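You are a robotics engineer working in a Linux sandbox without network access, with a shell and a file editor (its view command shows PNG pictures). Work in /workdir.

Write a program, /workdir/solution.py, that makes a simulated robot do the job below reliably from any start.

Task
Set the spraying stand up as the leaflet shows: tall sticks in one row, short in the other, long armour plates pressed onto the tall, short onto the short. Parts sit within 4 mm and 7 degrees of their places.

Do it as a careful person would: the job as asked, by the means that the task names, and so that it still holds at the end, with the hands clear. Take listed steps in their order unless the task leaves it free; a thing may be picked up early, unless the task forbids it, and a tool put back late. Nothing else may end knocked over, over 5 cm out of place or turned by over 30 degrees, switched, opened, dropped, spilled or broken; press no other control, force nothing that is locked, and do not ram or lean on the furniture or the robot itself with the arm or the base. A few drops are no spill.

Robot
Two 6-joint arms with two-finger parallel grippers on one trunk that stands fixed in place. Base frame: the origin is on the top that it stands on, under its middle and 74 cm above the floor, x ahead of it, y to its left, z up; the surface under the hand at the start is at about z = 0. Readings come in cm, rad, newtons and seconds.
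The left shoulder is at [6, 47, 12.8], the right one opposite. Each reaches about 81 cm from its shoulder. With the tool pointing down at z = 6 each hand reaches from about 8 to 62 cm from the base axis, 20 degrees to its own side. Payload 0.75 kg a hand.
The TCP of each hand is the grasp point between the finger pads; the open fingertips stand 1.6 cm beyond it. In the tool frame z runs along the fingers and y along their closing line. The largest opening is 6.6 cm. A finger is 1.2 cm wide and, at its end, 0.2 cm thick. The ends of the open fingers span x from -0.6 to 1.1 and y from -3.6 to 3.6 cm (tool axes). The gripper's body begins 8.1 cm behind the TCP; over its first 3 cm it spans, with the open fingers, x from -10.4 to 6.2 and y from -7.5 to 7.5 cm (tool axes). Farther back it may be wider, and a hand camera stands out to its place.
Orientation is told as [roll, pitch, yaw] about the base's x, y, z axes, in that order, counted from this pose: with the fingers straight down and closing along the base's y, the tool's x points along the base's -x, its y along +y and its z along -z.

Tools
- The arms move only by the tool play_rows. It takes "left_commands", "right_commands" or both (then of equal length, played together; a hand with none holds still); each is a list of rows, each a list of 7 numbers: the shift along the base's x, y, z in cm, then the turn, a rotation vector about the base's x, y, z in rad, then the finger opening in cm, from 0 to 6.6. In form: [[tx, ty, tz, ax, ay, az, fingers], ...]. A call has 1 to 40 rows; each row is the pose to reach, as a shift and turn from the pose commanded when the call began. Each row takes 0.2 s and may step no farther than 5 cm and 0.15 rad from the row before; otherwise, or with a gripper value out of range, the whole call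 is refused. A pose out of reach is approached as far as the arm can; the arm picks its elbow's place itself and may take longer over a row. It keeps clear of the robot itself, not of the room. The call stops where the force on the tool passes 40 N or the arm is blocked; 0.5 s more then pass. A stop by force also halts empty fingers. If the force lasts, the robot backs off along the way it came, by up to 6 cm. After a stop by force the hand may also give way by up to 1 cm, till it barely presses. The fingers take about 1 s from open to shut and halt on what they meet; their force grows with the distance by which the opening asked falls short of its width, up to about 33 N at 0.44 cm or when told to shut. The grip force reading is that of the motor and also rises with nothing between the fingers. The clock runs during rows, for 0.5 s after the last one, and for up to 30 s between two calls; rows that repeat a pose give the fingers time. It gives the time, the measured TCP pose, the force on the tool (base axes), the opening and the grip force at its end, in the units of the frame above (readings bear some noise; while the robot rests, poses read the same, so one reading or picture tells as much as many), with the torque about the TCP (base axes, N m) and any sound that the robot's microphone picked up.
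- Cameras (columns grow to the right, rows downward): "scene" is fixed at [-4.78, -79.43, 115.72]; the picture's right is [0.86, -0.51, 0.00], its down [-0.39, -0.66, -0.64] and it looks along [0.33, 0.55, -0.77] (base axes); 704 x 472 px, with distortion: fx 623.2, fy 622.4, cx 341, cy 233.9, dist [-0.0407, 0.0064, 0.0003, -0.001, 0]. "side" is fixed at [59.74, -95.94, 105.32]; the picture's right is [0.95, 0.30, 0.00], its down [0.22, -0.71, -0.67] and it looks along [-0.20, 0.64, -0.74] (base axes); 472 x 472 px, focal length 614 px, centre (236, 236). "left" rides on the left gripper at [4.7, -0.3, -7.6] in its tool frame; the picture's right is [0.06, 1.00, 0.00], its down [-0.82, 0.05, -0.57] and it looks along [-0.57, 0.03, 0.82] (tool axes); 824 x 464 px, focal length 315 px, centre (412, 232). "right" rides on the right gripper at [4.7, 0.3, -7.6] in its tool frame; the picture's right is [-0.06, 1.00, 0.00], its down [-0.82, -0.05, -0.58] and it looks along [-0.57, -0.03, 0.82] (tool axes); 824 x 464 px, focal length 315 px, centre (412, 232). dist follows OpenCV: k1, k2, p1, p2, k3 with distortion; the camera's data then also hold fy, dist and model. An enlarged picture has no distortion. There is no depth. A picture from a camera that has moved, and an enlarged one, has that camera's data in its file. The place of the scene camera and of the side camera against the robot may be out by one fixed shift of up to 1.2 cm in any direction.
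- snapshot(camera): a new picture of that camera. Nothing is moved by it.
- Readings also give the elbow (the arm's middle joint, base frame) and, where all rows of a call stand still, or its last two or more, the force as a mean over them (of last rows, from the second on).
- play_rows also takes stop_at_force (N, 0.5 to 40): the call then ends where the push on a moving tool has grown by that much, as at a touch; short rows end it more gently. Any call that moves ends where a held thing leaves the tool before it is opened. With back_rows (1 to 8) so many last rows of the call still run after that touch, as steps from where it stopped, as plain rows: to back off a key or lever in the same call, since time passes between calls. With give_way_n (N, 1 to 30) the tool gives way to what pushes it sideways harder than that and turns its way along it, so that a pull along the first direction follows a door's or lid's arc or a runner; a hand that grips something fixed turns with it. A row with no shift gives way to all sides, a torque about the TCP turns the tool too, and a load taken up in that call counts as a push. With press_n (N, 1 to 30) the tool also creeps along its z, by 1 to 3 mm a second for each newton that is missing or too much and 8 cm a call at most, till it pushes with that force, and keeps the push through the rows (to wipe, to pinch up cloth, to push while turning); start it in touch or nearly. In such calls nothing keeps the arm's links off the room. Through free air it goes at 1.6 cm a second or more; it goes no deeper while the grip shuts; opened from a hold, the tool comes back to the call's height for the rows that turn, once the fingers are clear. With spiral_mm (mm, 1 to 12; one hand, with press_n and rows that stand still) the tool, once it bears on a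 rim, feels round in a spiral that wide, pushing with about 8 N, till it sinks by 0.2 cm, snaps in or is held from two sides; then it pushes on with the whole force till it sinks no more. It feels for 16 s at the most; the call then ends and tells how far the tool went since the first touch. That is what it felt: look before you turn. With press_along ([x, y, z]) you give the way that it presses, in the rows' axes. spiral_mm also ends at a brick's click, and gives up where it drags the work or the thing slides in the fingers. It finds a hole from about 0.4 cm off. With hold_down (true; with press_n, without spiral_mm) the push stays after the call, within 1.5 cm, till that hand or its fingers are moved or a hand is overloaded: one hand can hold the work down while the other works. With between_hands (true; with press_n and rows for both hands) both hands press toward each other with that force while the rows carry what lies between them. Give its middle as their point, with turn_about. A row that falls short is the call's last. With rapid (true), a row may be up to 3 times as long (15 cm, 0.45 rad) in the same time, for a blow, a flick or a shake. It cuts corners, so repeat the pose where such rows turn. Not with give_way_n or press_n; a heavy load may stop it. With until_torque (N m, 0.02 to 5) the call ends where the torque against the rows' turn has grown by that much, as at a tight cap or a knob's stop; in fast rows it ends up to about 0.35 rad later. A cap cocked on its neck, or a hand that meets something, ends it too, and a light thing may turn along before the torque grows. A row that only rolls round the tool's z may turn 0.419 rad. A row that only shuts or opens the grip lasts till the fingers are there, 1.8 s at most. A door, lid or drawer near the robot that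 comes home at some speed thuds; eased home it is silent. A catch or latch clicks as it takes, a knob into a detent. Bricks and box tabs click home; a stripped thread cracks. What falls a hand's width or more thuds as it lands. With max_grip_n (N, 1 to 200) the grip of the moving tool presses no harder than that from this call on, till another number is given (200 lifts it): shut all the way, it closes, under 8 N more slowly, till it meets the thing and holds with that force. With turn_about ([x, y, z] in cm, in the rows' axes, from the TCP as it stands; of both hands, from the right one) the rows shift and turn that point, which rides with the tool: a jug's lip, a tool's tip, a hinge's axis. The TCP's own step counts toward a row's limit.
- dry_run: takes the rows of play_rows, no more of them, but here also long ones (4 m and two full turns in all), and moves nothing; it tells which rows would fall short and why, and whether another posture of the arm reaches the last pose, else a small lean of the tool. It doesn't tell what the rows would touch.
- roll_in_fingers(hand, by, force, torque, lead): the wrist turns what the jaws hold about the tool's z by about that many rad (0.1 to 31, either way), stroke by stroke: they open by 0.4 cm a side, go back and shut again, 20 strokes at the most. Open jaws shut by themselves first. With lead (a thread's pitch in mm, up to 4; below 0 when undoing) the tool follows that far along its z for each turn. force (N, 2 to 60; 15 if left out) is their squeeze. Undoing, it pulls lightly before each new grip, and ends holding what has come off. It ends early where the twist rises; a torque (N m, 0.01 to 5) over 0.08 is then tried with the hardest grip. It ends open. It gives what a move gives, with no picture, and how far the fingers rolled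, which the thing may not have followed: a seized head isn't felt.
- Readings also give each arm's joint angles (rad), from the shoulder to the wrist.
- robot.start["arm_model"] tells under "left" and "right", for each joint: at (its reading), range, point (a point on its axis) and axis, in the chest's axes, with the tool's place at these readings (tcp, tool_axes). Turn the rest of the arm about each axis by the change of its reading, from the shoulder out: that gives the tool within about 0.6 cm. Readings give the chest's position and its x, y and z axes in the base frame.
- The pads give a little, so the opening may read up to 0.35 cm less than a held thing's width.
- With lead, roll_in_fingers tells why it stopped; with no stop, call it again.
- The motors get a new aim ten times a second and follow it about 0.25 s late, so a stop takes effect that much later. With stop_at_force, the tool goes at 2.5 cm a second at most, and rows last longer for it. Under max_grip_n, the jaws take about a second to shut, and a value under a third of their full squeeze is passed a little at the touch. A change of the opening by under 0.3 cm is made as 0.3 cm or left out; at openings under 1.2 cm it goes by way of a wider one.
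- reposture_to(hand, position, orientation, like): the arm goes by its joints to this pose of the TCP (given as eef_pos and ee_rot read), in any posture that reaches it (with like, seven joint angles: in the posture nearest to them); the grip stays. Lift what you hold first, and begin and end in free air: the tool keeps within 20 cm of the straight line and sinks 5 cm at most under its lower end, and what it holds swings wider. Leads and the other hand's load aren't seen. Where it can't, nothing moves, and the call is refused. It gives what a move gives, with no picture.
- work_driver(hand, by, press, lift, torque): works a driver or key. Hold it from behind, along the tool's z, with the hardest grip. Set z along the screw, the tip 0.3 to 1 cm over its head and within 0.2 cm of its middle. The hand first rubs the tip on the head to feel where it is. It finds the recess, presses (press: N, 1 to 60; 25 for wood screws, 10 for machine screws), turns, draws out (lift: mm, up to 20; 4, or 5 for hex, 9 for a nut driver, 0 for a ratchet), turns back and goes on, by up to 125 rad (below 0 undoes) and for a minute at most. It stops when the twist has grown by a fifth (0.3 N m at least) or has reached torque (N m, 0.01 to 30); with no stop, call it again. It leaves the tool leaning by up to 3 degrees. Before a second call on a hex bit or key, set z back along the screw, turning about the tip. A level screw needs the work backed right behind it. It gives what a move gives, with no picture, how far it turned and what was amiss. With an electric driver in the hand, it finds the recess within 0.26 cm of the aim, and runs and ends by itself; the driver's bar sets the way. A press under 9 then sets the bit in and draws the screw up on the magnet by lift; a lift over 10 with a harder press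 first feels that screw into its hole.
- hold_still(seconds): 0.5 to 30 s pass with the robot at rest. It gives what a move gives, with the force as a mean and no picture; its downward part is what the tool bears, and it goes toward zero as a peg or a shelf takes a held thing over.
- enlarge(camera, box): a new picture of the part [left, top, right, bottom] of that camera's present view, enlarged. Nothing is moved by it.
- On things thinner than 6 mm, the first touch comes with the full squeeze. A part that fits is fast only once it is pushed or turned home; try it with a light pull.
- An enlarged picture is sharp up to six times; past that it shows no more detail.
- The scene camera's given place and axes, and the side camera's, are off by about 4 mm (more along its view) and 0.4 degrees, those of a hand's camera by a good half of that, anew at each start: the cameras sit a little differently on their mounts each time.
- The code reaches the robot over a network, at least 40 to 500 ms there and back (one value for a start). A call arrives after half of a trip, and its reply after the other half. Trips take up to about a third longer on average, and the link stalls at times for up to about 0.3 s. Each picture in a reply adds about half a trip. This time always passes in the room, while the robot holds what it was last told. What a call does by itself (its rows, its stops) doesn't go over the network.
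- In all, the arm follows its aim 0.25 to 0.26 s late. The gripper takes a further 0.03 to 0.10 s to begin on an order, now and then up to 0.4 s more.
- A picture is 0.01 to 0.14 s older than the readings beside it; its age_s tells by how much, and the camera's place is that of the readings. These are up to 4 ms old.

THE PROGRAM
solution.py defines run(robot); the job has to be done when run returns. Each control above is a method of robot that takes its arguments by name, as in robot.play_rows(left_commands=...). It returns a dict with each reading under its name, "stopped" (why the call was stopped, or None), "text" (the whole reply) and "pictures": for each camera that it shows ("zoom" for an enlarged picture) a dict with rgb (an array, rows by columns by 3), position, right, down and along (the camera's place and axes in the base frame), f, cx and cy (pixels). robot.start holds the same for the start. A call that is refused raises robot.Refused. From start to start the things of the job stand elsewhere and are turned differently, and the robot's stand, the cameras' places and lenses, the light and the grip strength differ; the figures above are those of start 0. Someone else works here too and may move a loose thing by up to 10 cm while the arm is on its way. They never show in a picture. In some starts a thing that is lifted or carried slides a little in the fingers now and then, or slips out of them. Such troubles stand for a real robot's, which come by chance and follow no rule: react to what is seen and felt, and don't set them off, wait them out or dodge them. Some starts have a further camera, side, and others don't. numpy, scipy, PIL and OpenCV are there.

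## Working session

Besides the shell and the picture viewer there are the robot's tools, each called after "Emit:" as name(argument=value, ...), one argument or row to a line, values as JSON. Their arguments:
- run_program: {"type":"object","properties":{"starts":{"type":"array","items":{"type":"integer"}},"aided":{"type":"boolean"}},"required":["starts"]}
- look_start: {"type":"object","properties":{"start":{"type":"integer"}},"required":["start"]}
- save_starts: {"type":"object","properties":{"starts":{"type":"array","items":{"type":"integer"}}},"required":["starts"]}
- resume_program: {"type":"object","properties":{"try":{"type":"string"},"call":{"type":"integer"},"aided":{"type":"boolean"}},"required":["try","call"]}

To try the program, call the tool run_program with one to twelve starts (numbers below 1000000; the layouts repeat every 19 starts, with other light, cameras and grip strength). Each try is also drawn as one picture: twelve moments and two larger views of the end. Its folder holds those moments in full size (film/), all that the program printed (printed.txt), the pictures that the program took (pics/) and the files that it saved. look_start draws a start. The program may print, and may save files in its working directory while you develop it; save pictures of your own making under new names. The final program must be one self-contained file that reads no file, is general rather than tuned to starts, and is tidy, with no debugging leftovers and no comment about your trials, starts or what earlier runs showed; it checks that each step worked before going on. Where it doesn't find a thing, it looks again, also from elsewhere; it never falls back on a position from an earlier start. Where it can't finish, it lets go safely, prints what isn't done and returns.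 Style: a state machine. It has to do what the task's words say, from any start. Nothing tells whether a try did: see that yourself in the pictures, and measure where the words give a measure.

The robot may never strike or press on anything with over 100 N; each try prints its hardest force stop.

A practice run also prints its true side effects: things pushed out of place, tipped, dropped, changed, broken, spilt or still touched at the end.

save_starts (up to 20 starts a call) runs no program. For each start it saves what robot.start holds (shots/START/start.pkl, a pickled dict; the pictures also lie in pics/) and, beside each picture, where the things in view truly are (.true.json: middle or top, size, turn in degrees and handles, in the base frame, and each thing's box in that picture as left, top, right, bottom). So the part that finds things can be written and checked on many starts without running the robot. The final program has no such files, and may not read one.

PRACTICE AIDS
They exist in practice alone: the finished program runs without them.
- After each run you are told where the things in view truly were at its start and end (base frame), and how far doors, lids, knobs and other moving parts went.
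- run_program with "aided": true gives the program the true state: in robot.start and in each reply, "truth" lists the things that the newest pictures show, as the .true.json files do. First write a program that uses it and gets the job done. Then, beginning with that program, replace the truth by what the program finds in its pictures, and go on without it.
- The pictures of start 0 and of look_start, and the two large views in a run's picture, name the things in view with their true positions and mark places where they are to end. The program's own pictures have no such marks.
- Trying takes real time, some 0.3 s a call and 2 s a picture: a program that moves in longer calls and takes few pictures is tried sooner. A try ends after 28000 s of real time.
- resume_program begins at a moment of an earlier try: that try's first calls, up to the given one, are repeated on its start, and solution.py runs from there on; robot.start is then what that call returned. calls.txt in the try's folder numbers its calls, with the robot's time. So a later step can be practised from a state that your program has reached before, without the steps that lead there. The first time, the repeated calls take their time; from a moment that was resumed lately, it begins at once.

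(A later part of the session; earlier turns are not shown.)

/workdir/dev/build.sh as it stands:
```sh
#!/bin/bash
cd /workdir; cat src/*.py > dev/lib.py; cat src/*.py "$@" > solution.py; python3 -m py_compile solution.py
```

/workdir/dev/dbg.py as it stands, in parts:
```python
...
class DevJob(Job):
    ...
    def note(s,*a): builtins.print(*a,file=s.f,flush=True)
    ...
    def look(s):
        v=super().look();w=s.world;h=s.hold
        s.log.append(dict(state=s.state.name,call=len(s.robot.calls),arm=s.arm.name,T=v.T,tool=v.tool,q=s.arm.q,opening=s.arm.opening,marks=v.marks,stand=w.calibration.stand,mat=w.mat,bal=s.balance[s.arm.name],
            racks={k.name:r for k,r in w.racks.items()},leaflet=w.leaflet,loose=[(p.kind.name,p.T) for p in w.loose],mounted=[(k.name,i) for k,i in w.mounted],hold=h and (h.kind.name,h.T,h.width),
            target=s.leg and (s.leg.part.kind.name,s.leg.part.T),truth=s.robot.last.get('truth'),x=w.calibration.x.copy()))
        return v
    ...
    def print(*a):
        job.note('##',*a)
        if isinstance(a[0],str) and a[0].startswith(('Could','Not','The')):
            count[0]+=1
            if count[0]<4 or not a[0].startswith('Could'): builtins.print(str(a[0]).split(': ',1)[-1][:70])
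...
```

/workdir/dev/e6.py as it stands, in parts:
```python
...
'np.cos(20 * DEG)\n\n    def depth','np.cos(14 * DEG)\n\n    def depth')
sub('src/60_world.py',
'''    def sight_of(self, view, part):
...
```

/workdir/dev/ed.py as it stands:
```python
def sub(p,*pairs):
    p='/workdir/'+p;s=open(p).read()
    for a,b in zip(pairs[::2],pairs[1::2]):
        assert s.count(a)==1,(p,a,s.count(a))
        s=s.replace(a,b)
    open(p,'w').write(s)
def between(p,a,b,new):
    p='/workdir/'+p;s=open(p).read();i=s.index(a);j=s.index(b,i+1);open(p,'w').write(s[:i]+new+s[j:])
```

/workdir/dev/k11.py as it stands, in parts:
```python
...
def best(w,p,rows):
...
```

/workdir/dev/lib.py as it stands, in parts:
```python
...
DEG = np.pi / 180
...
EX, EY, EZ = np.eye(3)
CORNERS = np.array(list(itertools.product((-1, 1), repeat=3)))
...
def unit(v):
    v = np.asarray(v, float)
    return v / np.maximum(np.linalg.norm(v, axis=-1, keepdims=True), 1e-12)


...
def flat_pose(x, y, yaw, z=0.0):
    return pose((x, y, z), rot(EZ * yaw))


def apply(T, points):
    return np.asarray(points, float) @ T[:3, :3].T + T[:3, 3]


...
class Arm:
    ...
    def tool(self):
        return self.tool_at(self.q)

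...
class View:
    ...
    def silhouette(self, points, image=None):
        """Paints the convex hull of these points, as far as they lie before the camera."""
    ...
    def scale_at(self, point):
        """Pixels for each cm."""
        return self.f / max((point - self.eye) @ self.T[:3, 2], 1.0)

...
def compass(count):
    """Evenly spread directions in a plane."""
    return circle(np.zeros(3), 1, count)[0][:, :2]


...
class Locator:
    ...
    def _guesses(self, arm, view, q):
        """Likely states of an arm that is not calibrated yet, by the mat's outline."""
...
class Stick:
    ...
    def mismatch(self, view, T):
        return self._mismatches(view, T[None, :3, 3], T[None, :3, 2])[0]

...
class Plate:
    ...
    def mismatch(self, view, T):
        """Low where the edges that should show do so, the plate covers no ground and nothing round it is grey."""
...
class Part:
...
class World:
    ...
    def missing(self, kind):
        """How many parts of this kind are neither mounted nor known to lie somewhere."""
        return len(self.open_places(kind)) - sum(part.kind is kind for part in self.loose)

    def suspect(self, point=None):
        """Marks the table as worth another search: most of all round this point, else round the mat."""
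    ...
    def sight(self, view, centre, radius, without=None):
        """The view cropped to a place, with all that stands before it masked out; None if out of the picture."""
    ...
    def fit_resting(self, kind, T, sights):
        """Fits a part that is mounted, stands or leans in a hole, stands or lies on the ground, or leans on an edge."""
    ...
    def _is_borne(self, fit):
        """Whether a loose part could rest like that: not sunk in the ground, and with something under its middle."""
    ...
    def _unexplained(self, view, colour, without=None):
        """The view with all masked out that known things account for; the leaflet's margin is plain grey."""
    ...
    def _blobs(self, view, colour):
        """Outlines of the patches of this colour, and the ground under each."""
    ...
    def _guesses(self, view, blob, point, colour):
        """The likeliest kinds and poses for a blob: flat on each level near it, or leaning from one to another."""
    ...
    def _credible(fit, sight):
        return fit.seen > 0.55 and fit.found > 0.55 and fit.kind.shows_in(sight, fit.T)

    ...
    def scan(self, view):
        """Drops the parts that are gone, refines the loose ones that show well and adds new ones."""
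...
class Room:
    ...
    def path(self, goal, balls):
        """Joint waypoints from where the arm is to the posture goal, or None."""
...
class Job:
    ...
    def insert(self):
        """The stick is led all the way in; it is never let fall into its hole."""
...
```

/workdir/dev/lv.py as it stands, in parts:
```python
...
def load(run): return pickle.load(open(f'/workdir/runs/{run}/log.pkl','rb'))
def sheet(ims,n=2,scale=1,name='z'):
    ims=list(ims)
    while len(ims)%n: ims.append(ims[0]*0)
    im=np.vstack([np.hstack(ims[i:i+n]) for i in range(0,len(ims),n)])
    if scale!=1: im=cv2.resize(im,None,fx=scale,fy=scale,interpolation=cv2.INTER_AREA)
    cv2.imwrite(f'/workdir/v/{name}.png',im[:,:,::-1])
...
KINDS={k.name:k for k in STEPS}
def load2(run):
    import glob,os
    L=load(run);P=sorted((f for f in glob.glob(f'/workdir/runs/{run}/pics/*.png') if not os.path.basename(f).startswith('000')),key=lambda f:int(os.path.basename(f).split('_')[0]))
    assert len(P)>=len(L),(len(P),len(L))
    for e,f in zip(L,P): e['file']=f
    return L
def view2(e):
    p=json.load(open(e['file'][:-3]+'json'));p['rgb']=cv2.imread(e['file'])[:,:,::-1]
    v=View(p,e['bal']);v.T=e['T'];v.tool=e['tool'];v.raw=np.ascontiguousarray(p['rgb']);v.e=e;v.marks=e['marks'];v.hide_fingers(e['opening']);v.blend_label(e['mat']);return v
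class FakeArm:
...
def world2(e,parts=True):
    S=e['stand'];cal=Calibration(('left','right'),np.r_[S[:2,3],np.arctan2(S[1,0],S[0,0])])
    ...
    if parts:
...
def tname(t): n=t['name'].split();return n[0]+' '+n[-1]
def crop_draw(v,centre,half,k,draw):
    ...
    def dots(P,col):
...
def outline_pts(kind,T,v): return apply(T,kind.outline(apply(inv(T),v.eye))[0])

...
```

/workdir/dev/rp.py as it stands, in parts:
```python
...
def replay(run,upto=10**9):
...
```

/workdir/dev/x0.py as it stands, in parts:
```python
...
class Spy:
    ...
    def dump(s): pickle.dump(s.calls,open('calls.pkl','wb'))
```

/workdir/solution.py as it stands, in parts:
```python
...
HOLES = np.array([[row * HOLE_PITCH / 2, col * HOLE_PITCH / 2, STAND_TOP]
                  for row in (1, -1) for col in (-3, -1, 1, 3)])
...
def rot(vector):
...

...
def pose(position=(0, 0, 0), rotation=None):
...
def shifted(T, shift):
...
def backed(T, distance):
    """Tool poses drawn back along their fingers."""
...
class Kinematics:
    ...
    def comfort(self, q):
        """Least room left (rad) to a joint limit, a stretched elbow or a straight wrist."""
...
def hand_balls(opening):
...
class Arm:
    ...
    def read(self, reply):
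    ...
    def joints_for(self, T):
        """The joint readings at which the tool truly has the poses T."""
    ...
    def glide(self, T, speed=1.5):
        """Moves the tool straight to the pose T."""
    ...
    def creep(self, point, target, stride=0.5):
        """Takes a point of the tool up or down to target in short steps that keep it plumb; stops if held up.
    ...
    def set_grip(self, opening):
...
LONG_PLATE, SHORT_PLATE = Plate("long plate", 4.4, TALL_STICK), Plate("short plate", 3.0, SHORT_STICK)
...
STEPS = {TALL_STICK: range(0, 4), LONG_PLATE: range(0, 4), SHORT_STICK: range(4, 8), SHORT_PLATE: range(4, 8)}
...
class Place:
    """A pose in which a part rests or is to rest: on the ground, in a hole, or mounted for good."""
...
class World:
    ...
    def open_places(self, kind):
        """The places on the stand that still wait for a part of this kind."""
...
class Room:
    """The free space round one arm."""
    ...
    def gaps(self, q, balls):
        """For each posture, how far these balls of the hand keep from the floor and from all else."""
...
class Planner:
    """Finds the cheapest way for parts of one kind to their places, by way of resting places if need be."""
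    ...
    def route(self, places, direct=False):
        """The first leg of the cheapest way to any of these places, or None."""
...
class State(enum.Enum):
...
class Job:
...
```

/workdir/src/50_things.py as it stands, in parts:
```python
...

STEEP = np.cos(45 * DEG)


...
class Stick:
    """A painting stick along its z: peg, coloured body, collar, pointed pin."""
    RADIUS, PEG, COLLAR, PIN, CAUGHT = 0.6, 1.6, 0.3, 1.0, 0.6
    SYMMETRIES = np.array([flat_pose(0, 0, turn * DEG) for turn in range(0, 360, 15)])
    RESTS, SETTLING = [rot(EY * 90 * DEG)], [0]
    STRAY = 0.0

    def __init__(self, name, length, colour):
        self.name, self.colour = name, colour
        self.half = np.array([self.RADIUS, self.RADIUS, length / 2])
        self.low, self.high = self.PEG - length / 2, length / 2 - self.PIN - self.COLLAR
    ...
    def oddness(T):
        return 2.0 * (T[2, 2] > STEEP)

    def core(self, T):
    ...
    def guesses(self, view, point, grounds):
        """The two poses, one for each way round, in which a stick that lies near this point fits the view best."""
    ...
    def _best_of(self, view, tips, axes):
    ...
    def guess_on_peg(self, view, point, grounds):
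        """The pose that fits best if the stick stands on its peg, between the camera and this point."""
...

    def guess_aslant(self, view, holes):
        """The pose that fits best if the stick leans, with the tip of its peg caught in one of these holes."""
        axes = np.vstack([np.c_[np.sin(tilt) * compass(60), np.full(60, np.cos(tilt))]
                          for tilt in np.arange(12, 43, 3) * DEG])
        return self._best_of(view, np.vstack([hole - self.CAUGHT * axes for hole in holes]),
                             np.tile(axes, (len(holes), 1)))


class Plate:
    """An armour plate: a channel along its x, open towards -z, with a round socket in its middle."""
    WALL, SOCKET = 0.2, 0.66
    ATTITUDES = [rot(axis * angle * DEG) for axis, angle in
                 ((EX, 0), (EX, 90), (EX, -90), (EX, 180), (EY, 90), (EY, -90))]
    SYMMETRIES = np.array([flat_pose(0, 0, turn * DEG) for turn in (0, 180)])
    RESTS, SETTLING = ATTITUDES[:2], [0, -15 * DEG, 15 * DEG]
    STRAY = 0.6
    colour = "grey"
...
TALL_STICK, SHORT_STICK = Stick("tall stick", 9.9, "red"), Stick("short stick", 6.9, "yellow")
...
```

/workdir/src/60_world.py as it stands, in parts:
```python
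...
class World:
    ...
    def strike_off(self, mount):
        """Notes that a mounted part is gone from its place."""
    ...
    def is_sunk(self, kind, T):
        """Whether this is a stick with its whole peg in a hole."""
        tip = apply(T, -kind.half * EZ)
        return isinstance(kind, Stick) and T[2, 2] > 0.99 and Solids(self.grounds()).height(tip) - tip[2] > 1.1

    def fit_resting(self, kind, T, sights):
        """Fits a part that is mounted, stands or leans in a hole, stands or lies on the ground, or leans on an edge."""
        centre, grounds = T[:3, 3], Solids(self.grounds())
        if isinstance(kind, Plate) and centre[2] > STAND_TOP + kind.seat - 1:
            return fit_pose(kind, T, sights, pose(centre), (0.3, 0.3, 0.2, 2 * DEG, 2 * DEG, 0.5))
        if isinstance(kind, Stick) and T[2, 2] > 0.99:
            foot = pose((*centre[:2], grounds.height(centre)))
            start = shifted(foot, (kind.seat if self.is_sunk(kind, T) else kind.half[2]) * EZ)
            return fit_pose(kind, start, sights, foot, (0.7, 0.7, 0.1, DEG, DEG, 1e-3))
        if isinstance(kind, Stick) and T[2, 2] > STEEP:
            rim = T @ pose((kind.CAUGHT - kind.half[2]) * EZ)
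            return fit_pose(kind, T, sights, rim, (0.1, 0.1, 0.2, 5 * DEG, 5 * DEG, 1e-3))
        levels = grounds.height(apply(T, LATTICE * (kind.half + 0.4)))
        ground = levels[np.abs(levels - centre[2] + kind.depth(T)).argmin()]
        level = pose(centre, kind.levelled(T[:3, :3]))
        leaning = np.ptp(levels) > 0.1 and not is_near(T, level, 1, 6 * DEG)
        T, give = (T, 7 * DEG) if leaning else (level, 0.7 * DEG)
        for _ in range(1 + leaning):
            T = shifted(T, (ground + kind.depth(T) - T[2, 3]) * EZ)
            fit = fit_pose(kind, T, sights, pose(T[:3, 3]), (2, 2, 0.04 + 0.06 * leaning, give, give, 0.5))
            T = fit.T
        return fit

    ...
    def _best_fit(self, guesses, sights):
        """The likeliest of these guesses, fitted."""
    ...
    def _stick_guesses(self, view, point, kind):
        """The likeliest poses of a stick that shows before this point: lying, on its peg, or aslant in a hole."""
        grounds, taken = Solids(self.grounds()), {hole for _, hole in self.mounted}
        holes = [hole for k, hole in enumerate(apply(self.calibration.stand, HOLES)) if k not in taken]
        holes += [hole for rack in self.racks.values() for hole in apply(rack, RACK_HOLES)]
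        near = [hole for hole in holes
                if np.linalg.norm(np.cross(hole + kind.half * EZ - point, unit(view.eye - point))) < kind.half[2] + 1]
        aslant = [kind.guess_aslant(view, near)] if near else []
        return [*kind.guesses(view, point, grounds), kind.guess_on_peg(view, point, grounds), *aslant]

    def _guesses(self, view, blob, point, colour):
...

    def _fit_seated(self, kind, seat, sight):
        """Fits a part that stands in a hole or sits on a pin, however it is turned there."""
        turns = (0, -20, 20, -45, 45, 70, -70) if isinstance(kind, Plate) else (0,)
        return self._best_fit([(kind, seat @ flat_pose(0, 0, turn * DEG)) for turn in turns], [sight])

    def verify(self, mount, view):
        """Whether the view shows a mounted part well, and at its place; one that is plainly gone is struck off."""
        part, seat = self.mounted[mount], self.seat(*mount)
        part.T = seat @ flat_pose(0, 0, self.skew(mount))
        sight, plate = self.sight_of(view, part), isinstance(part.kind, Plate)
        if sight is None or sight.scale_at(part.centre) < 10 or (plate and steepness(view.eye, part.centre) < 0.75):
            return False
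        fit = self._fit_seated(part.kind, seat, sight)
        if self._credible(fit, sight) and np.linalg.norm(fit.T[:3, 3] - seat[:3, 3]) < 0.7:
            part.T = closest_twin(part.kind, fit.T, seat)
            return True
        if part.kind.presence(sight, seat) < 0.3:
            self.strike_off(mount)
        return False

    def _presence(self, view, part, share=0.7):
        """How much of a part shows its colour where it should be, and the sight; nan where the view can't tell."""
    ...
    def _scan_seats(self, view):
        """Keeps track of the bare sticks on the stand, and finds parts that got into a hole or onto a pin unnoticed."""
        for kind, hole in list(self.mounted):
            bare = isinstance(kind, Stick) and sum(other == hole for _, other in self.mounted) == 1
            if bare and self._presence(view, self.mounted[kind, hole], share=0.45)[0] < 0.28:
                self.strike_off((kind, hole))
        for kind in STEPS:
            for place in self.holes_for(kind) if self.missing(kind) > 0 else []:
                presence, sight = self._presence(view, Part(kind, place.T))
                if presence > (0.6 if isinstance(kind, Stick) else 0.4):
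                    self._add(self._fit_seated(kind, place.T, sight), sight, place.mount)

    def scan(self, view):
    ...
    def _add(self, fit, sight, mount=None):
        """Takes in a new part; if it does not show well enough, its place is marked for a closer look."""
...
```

```bash
cd /workdir; sed -i 's/0.6, 1.6, 0.3, 1.0, 0.6$/0.6, 1.6, 0.3, 1.0, 0.45/' src/50_things.py; dev/build.sh dev/dbg.py dev/stop.py; cd dev; cat > g11.py <<'E'
from lv import *
import glob
def judge(w,kind,c,axis=None):
    ps=[p for p in w.loose if p.kind is kind]
    if not ps: return 'M' if w.missing(kind)<=0 else '.'
    p=ps[-1];d=np.linalg.norm(p.centre-c);cls='l' if p.T[2,2]<STEEP else 'p' if p.T[2,2]>0.99 else 'a'
    return cls.upper() if d<0.8 else cls
R=pickle.load(open('/workdir/runs/042_start154/replay.pkl','rb'));T=pickle.load(open('/workdir/v/T154.pkl','rb'));out=''
for e in R:
    if not 270<e['i']<412 or e['opening']<2: continue
    e=dict(e,mounted=[('tall stick',k) for k in (0,2,3)]+[('long plate',k) for k in (0,2,3)]);w=world2(e);w.suspect()
    w.scan(view2(e));out+=f" {e['i']}"+judge(w,TALL_STICK,T[:3,3])
print(out)
L=load2('041_start144');out=''
for i,e in enumerate(L):
    if i<127: continue
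    w=world2(e);w.loose=[p for p in w.loose if isinstance(p.kind,Plate)];w.mounted.pop((SHORT_STICK,4),None);w.suspect()
    w.scan(view2(e));out+=f" {i}"+judge(w,SHORT_STICK,np.array([40.3,-7.1,6.65]))
print(out)
E
time python g11.py
```

```text
 275A 278. 281l 285. 287. 290. 292A 294. 298M 303. 307. 309. 312. 314. 319. 323. 325. 328. 331. 337. 340. 347. 351A 353. 357A 359l 363. 367. 372A 374. 376A 378a 381. 384l 387. 389. 392A 394. 398. 400A 402A 404A 406A 408A
 127. 128. 129P 130. 131. 132P 133. 134. 135P 136P 137. 138. 139. 140. 141. 142. 143. 144. 145. 146. 147P 148P 149P 150P 151. 152. 153P 154P 155. 156. 157. 158P 159. 160. 161. 162. 163.
real	1m46.291s
user	1m45.131s
sys	0m1.177s
```

```bash
cd /workdir/dev; cat > g12.py <<'E'
from lv import *
import glob,collections
half=int(sys.argv[1]);rows=[]
runs=sorted(glob.glob('/workdir/runs/041_start*')+glob.glob('/workdir/runs/037_start*')+glob.glob('/workdir/runs/035_start*')+glob.glob('/workdir/runs/034_start*'))[half::2]
for d in runs:
    run=d.split('/')[-1]
    try: L=load2(run)
    except Exception: continue
    n=0
    for i,e in enumerate(L):
        if e['hold'] or e['state'] not in('SEARCH','CHECK','APPROACH','RECOVER','GRIP') or not e['truth'] or not e['racks']: continue
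        ly=[t for t in e['truth'] if 'stick' in t['name'] and t['tilt']>55]
        if len(ly)!=1 or n>=14 or (run=='041_start143' and i>167): continue
        kind=KINDS[tname(ly[0])];c=np.array(ly[0]['centre']);w=world2(e)
        w.loose=[p for p in w.loose if p.kind is not kind or p.upright]
        v=view2(e);rest=w._unexplained(v,kind.colour)
        for blob,point in w._blobs(rest,kind.colour):
            if np.linalg.norm(np.cross(c-point,unit(v.eye-point)))>4.5: continue
            G=w._guesses(rest,blob,point,kind.colour);s=w.sight(v,point,6.0)
            if s is None: continue
            F=[w.fit_resting(k,T,[s]) for k,T in G];n+=1
            rows.append((run,i,[(f.kind.mismatch(s,f.T)-0.3*f.found+0.3*(not w._is_borne(f)),w._credible(f,s),np.linalg.norm(f.T[:3,3]-c),f.seen,f.found) for f in F]))
pickle.dump(rows,open(f'/workdir/v/g12_{half}.pkl','wb'))
E
(python g12.py 0 & python g12.py 1; wait); python - <<'E'
import pickle,numpy as np
R=sum((pickle.load(open(f'/workdir/v/g12_{k}.pkl','rb')) for k in(0,1)),[]);print(len(R))
for run,i,F in R:
    l=min(F[:2]);o=min(F[2:])
    if o[0]<l[0]+0.02: print(run[:3],run[9:],i,'lying %.2f c%d d%.1f s%.2f f%.2f'%l,'| other%d %.2f c%d d%.1f s%.2f f%.2f'%(F.index(o),*o))
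E
```

```text
199
037 2 45 lying -0.41 c0 d1.5 s0.42 f0.68 | other2 -0.42 c0 d5.5 s0.35 f0.38
```

```bash
cd /workdir; python - <<'E'
import sys;sys.path.insert(0,'dev')
from ed import *
between('src/50_things.py','    def guess_aslant(','class Plate:','''    def guess_in_hole(self, view, holes):
        """The pose that fits best if the stick stands in one of these holes, or leans with its peg's tip in it."""
        axes = np.vstack([EZ] + [np.c_[np.sin(tilt) * compass(60), np.full(60, np.cos(tilt))]
                                 for tilt in np.arange(15, 43, 3) * DEG])
        depths = np.where(axes[:, 2:] < 1, self.CAUGHT, self.PEG)
        return self._best_of(view, np.vstack([hole - depths * axes for hole in holes]), np.tile(axes, (len(holes), 1)))


''')
sub('src/60_world.py',
'''lying, on its peg, or aslant in a hole."""''','''lying, on its peg, or in a hole."""''',
'''        aslant = [kind.guess_aslant(view, near)] if near else []
        return [*kind.guesses(view, point, grounds), kind.guess_on_peg(view, point, grounds), *aslant]
''','''        in_hole = [kind.guess_in_hole(view, near)] if near else []
        return [*kind.guesses(view, point, grounds), kind.guess_on_peg(view, point, grounds), *in_hole]
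''',
'''        """Fits a part that stands in a hole or sits on a pin, however it is turned there."""
        turns = (0, -20, 20, -45, 45, 70, -70) if isinstance(kind, Plate) else (0,)
        return self._best_fit([(kind, seat @ flat_pose(0, 0, turn * DEG)) for turn in turns], [sight])
''','''        """Fits a plate on its pin, however it is turned there, or a stick in its hole, even if it leans."""
        if isinstance(kind, Plate):
            poses = [seat @ flat_pose(0, 0, turn * DEG) for turn in (0, -20, 20, -45, 45, 70, -70)]
        else:
            poses = [seat, kind.guess_in_hole(sight, [apply(seat, -kind.seat * EZ)])]
        return self._best_fit([(kind, T) for T in poses], [sight])
''',
'''                    self._add(self._fit_seated(kind, place.T, sight), sight, place.mount)
''','''                    fit = self._fit_seated(kind, place.T, sight)
                    self._add(fit, sight, place.mount if fit.T[2, 2] > PLUMB else None)
''',
'''and T[2, 2] > 0.99 and Solids''','''and T[2, 2] > PLUMB and Solids''',
'''isinstance(kind, Stick) and T[2, 2] > 0.99:''','''isinstance(kind, Stick) and T[2, 2] > PLUMB:''')
sub('src/50_things.py','''STEEP = np.cos(45 * DEG)
''','''STEEP, PLUMB = np.cos(45 * DEG), np.cos(8 * DEG)
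''','''        return 2.0 * (T[2, 2] > STEEP)
''','''        return 2.0 * (STEEP < T[2, 2] < PLUMB)
''')
E
dev/build.sh dev/dbg.py dev/stop.py; cd dev; cat > g13.py <<'E'
from lv import *
import glob,collections
half=int(sys.argv[1]);rows=[]
for d in sorted(glob.glob('/workdir/runs/041_start*')+glob.glob('/workdir/runs/034_start*'))[half::2]:
    run=d.split('/')[-1];L=load2(run)
    for i,e in enumerate(L[:115]):
        if e['hold'] or e['state'] not in('CHECK','SEARCH') or not e['truth']: continue
        if any('stick' in t['name'] and t['tilt']>5 for t in e['truth']): continue
        w=world2(e);v=view2(e)
        for (kind,h),part in w.mounted.items():
            if not isinstance(kind,Stick) or sum(o==h for _,o in w.mounted)>1: continue
            pr,s=w._presence(v,part)
            if not pr>0.6: continue
            seat=part.T;T=kind.guess_in_hole(s,[apply(seat,-kind.seat*EZ)])
            F=[w.fit_resting(kind,X,[s]) for X in (seat,T)];c=[kind.mismatch(s,f.T)-0.3*f.found for f in F]
            rows.append((run,i,h,round(np.degrees(np.arccos(F[1].T[2,2]))),round(c[0]-c[1],2),round(s.scale_at(part.centre))))
pickle.dump(rows,open(f'/workdir/v/g13_{half}.pkl','wb'))
E
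(python g13.py 0 & python g13.py 1; wait); python - <<'E'
import pickle,numpy as np
R=sum((pickle.load(open(f'/workdir/v/g13_{k}.pkl','rb')) for k in(0,1)),[]);print(len(R),sum(r[3]>8 for r in R))
print([r for r in R if r[3]>8 and r[4]>0.0])
E
python g11.py
```

```text
318 163
[('034_start106', 114, 4, 18, np.float64(0.02), 22), ('034_start108', 100, 5, 25, np.float64(0.03), 22), ('041_start136', 106, 5, 12, np.float64(0.16), 23), ('041_start136', 114, 4, 14, np.float64(0.19), 23), ('041_start144', 90, 5, 13, np.float64(0.11), 22), ('041_start146', 99, 6, 26, np.float64(0.16), 24), ('041_start146', 107, 5, 25, np.float64(0.18), 23), ('041_start146', 114, 7, 36, np.float64(0.04), 19), ('041_start146', 114, 4, 25, np.float64(0.18), 23), ('034_start101', 94, 6, 28, np.float64(0.11), 22), ('034_start101', 108, 7, 39, np.float64(0.08), 19), ('034_start101', 108, 4, 12, np.float64(0.21), 22), ('034_start109', 112, 7, 35, np.float64(0.01), 20), ('041_start139', 94, 7, 26, np.float64(0.01), 20), ('041_start139', 94, 5, 12, np.float64(0.02), 23), ('041_start139', 108, 6, 12, np.float64(0.32), 16), ('041_start141', 93, 7, 33, np.float64(0.09), 22), ('041_start143', 96, 6, 18, np.float64(0.09), 24), ('041_start143', 104, 7, 33, np.float64(0.03), 21), ('041_start145', 100, 5, 32, np.float64(0.06), 21), ('041_start145', 108, 4, 14, np.float64(0.26), 13), ('041_start147', 114, 7, 20, np.float64(0.38), 14)]
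 275A 278. 281l 285. 287. 290. 292A 294. 298A 303. 307. 309. 312. 314. 319. 323. 325. 328. 331. 337. 340. 347. 351A 353. 357A 359l 363. 367. 372A 374. 376A 378a 381. 384l 387. 389. 392A 394. 398. 400A 402A 404A 406A 408A
 127. 128. 129P 130. 131. 132P 133. 134. 135P 136P 137P 138. 139. 140. 141. 142. 143. 144. 145. 146. 147a 148P 149P 150P 151. 152. 153P 154P 155. 156. 157. 158P 159. 160. 161. 162. 163.
```

```bash
cd /workdir/dev; cat > g14.py <<'E'
from lv import *
ims=[]
for run,i,h in [('041_start136',106,5),('041_start146',99,6),('041_start146',114,4),('034_start101',108,7),('041_start139',108,6),('041_start147',114,7),('041_start145',108,4),('034_start101',94,6)]:
    e=load2(run)[i];w=world2(e);v=view2(e);kind=SHORT_STICK;part=w.mounted[kind,h];pr,s=w._presence(v,part)
    seat=part.T;T=kind.guess_in_hole(s,[apply(seat,-kind.seat*EZ)]);F=[w.fit_resting(kind,X,[s]) for X in (seat,T)]
    print(run,i,[(round(kind.mismatch(s,f.T),2),round(f.found,2),round(f.seen,2)) for f in F])
    def draw(dots):
        dots(outline_pts(kind,F[0].T,v),(0,255,0));dots(outline_pts(kind,F[1].T,v),(255,0,255))
    ims.append(crop_draw(v,part.centre,70,2,draw))
    m=cv2.resize(np.dstack([s.masks['yellow'],s.masks['free']//2,s.masks['grey']]),(280,280));ims.append(m)
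sheet(ims,4,1,'z')
E
python g14.py
```

```text
041_start136 106 [(np.float32(-0.79), np.float64(0.82), np.float64(1.0)), (np.float32(-0.99), np.float64(0.7), np.float64(1.0))]
041_start146 99 [(np.float32(-0.75), np.float64(0.9), np.float64(1.0)), (np.float32(-0.94), np.float64(0.78), np.float64(1.0))]
041_start146 114 [(np.float32(-0.74), np.float64(0.9), np.float64(1.0)), (np.float32(-0.95), np.float64(0.78), np.float64(1.0))]
034_start101 108 [(np.float32(-0.72), np.float64(0.9), np.float64(0.78)), (np.float32(-0.89), np.float64(0.6), np.float64(1.0))]
041_start139 108 [(np.float32(-0.74), np.float64(0.82), np.float64(1.0)), (np.float32(-1.06), np.float64(0.82), np.float64(1.0))]
041_start147 114 [(np.float32(-0.78), np.float64(0.76), np.float64(0.72)), (np.float32(-1.17), np.float64(0.73), np.float64(0.82))]
041_start145 108 [(np.float32(-0.64), np.float64(0.76), np.float64(0.72)), (np.float32(-0.91), np.float64(0.75), np.float64(0.8))]
034_start101 94 [(np.float32(-0.84), np.float64(0.85), np.float64(1.0)), (np.float32(-0.97), np.float64(0.78), np.float64(1.0))]
```

View /workdir/v/z.png

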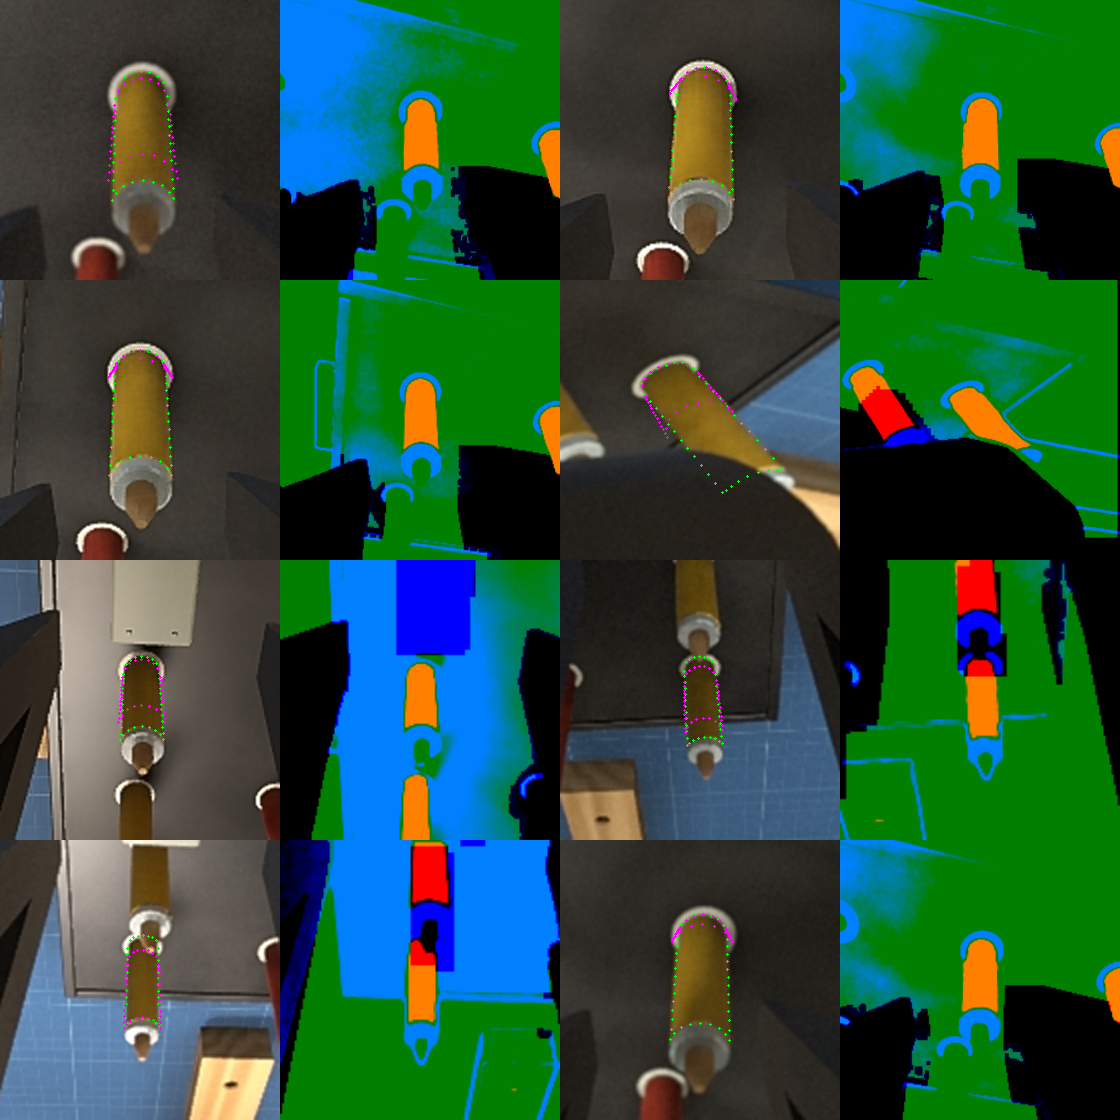

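```bash
cd /workdir/dev; sed -i 's/round(c\[0\]-c\[1\],2)/round(float(F[1].found-F[0].found),2),round(float(F[0].found),2)/' g13.py; (python g13.py 0 & python g13.py 1; wait); python - <<'E'
from lv import *
R=sum((pickle.load(open(f'/workdir/v/g13_{k}.pkl','rb')) for k in(0,1)),[]);print(len(R),sum(r[3]>8 for r in R))
print([r for r in R if r[3]>8 and r[4]>0.02])
R=pickle.load(open('/workdir/runs/042_start154/replay.pkl','rb'))
for e in R:
    if not 220<e['i']<412: continue
    e=dict(e,mounted=[('tall stick',k) for k in (0,2,3)]+[('long plate',k) for k in (0,2,3)]);w=world2(e);kind=TALL_STICK;seat=w.seat(kind,1)
    pr,s=w._presence(view2(e),Part(kind,seat))
    if pr>0.28:
        T=kind.guess_in_hole(s,[apply(seat,-kind.seat*EZ)]);F=[w.fit_resting(kind,X,[s]) for X in (seat,T)]
        print(e['i'],round(float(pr),2),[(round(float(f.found),2),round(float(f.seen),2)) for f in F])
E
```

```text
318 163
[('041_start145', 108, 5, 11, 0.03, 0.61, 16)]
234 0.57 [(0.13, 1.0), (0.91, 0.92)]
240 0.54 [(0.23, 1.0), (0.64, 0.7)]
243 0.38 [(0.29, 0.97), (0.58, 0.6)]
254 0.56 [(0.27, 1.0), (0.75, 0.85)]
278 0.28 [(0.05, 1.0), (0.68, 1.0)]
281 0.29 [(0.07, 1.0), (0.73, 1.0)]
298 0.79 [(0.8, 1.0), (0.95, 1.0)]
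359 0.44 [(0.17, 0.8), (0.94, 0.88)]
384 0.36 [(0.18, 0.85), (0.62, 0.57)]
398 0.84 [(0.42, 0.43), (0.61, 0.47)]
402 0.44 [(0.14, 0.7), (0.96, 0.87)]
406 0.28 [(0.07, 0.92), (0.82, 0.93)]
```

```bash
cd /workdir; python - <<'E'
import sys;sys.path.insert(0,'dev')
from ed import *
between('src/60_world.py','    def _fit_seated(','    def verify(','''    def _fit_seated(self, kind, seat, sight):
        """Fits a plate on its pin, however it is turned there, or a stick in its hole, even if it leans."""
        if isinstance(kind, Plate):
            return self._best_fit([(kind, seat @ flat_pose(0, 0, turn * DEG))
                                   for turn in (0, -20, 20, -45, 45, 70, -70)], [sight])
        plumb, other = (self.fit_resting(kind, T, [sight])
                        for T in (seat, kind.guess_in_hole(sight, [apply(seat, -kind.seat * EZ)])))
        return other if other.found > plumb.found + 0.12 and self._credible(other, sight) else plumb

''')
sub('src/60_world.py','''        for kind, hole in list(self.mounted):
            bare = isinstance(kind, Stick) and sum(other == hole for _, other in self.mounted) == 1
            if bare and self._presence(view, self.mounted[kind, hole], share=0.45)[0] < 0.28:
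                self.strike_off((kind, hole))
''','''        for (kind, hole), part in list(self.mounted.items()):
            if isinstance(kind, Stick) and sum(other == hole for _, other in self.mounted) == 1:
                presence, sight = self._presence(view, part, share=0.45)
                if presence < 0.28 or (presence < 0.65 and self._fit_seated(kind, part.T, sight).T[2, 2] < PLUMB):
                    self.strike_off((kind, hole))
''')
E
dev/build.sh dev/dbg.py dev/stop.py; cd dev; cat > g15.py <<'E'
from lv import *
import glob,collections
half=int(sys.argv[1]);rows=[];n=0
for d in sorted(glob.glob('/workdir/runs/041_start*')+glob.glob('/workdir/runs/034_start*')+glob.glob('/workdir/runs/035_start*'))[half::2]:
    run=d.split('/')[-1]
    try: L=load2(run)
    except Exception: continue
    for i,e in enumerate(L[:125]):
        if not e['truth'] or not e['mounted']: continue
        if any('stick' in t['name'] and t['tilt']>8 and t['centre'][2]<7.5 for t in e['truth']) : continue
        w=world2(e);v=None
        for (kind,h),part in w.mounted.items():
            if not isinstance(kind,Stick) or sum(o==h for _,o in w.mounted)>1: continue
            if v is None:
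                v=view2(e)
                if e['hold']:
                    box=apply(v.tool@e['hold'][1],CORNERS*(KINDS[e['hold'][0]].half+0.3));v.masks['free']=v.masks['free']&~v.silhouette(box)
            pr,s=w._presence(v,part,0.45);n+=pr>=0
            if not 0.28<=pr<0.65: continue
            f=w._fit_seated(kind,part.T,s)
            rows.append((run,i,e['state'],h,round(float(pr),2),round(np.degrees(np.arccos(f.T[2,2]))),round(float(f.found),2)))
print(n,len(rows),[r for r in rows if r[5]>8])
E
time (python g15.py 0 & python g15.py 1; wait)
```

```text
1123 4 []
1159 6 []
real	3m5.247s
user	5m43.613s
sys	0m3.026s
```

```bash
cd /workdir; cat > dev/fault4.py <<'E'


class FaultJob(DevJob):
    """Practice only: leaves a bare stick leaning in its hole or on its peg, unknown to the program."""
    def __init__(s,robot):
        super().__init__(robot)
        s.g=np.random.default_rng(int(abs(robot.start['left_eef_pos'][0])*1000+abs(robot.start['right_eef_pos'][1])*100))
        s.kind=TALL_STICK if s.g.uniform()<0.6 else SHORT_STICK;s.plate=LONG_PLATE if s.kind is TALL_STICK else SHORT_PLATE
        s.after=int(s.g.integers(0,3));s.phase=0;s.peg=s.g.uniform()<0.2
        s.STOP=lambda s: s.phase==2 and not s.world.open_places(s.plate) and s.state is State.CHECK
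    def odd(s): return [(t['centre'],t['tilt']) for t in s.robot.last.get('truth') or [] if 'stick' in t['name'] and (t['tilt']>5 or t['centre'][2] not in(6.5,6.4,5.0,4.9,6.1,4.6))]
    def step(s,state):
        w=s.world
        if s.phase==0 and state is State.CHOOSE and not w.open_places(s.kind) and 4-len(w.open_places(s.plate))>=s.after:
            bare=[h for h in STEPS[s.kind] if (s.plate,h) not in w.mounted]
            s.mount=(s.kind,int(s.g.choice(bare)));s.victim=w.mounted.pop(s.mount);w.loose.append(s.victim);s.phase=1
            s.victim.T=w.seat(*s.mount)
            leg=Planner(w,s.kind,[s.victim]).route([Place(w.seat(*s.mount),mount=s.mount)],direct=True)
            if leg: s.leg=leg;return State.APPROACH
            s.phase=2;w.loose.remove(s.victim);w.mounted[s.mount]=s.victim
        if s.phase==1 and state is State.GRIP:
            keep=Room.way_up;Room.way_up=lambda *a:[]
            try: new=super().step(state)
            finally: Room.way_up=keep
            if new is not State.CARRY: return new
            s.phase=2;a=s.arm;mouth=apply(w.calibration.stand,HOLES[s.mount[1]]);room=Room(w,a);best=None
            if s.peg:
                a.glide(shifted(a.tool,1.0*EZ),speed=0.6);a.glide(shifted(a.tool,[-1.3,0,0]),speed=0.6)
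                a.creep(s.hold.foot,mouth+[-1.3,0,0])
            else:
                for k in range(12):
                    ang=s.g.uniform(0,2*np.pi);ax=np.array([np.cos(ang),np.sin(ang),0])
                    P=[pose(mouth,rot(ax*t*DEG))@pose(-mouth)@a.tool for t in (8,16,24)];q=a.joints_for(np.array(P))
                    if a.kin.comfort(q).min()<0.03: continue
                    g=min(room.gaps(q,hand_balls(2.5))[1].min(),0.8)
                    if best is None or g>best[0]: best=g,P
                for T in best[1]: a.glide(T,speed=0.6)
            a.set_grip(2.6);s.hold=s.leg=None;s.victim.T=w.seat(*s.mount);w.mounted[s.mount]=s.victim
            a.glide(backed(a.tool,5));s.look();builtins.print('fault',s.mount[1],'after',s.after,'peg',s.peg,s.odd());s.note('## DROP',s.odd())
            return State.CHOOSE
        return super().step(state)
DevJob=FaultJob
Job.MAX_TROUBLES=14
E
dev/build.sh dev/dbg.py dev/fault4.py; python -c "import ast;ast.parse(open('solution.py').read())"
```

```text
(no output)
```

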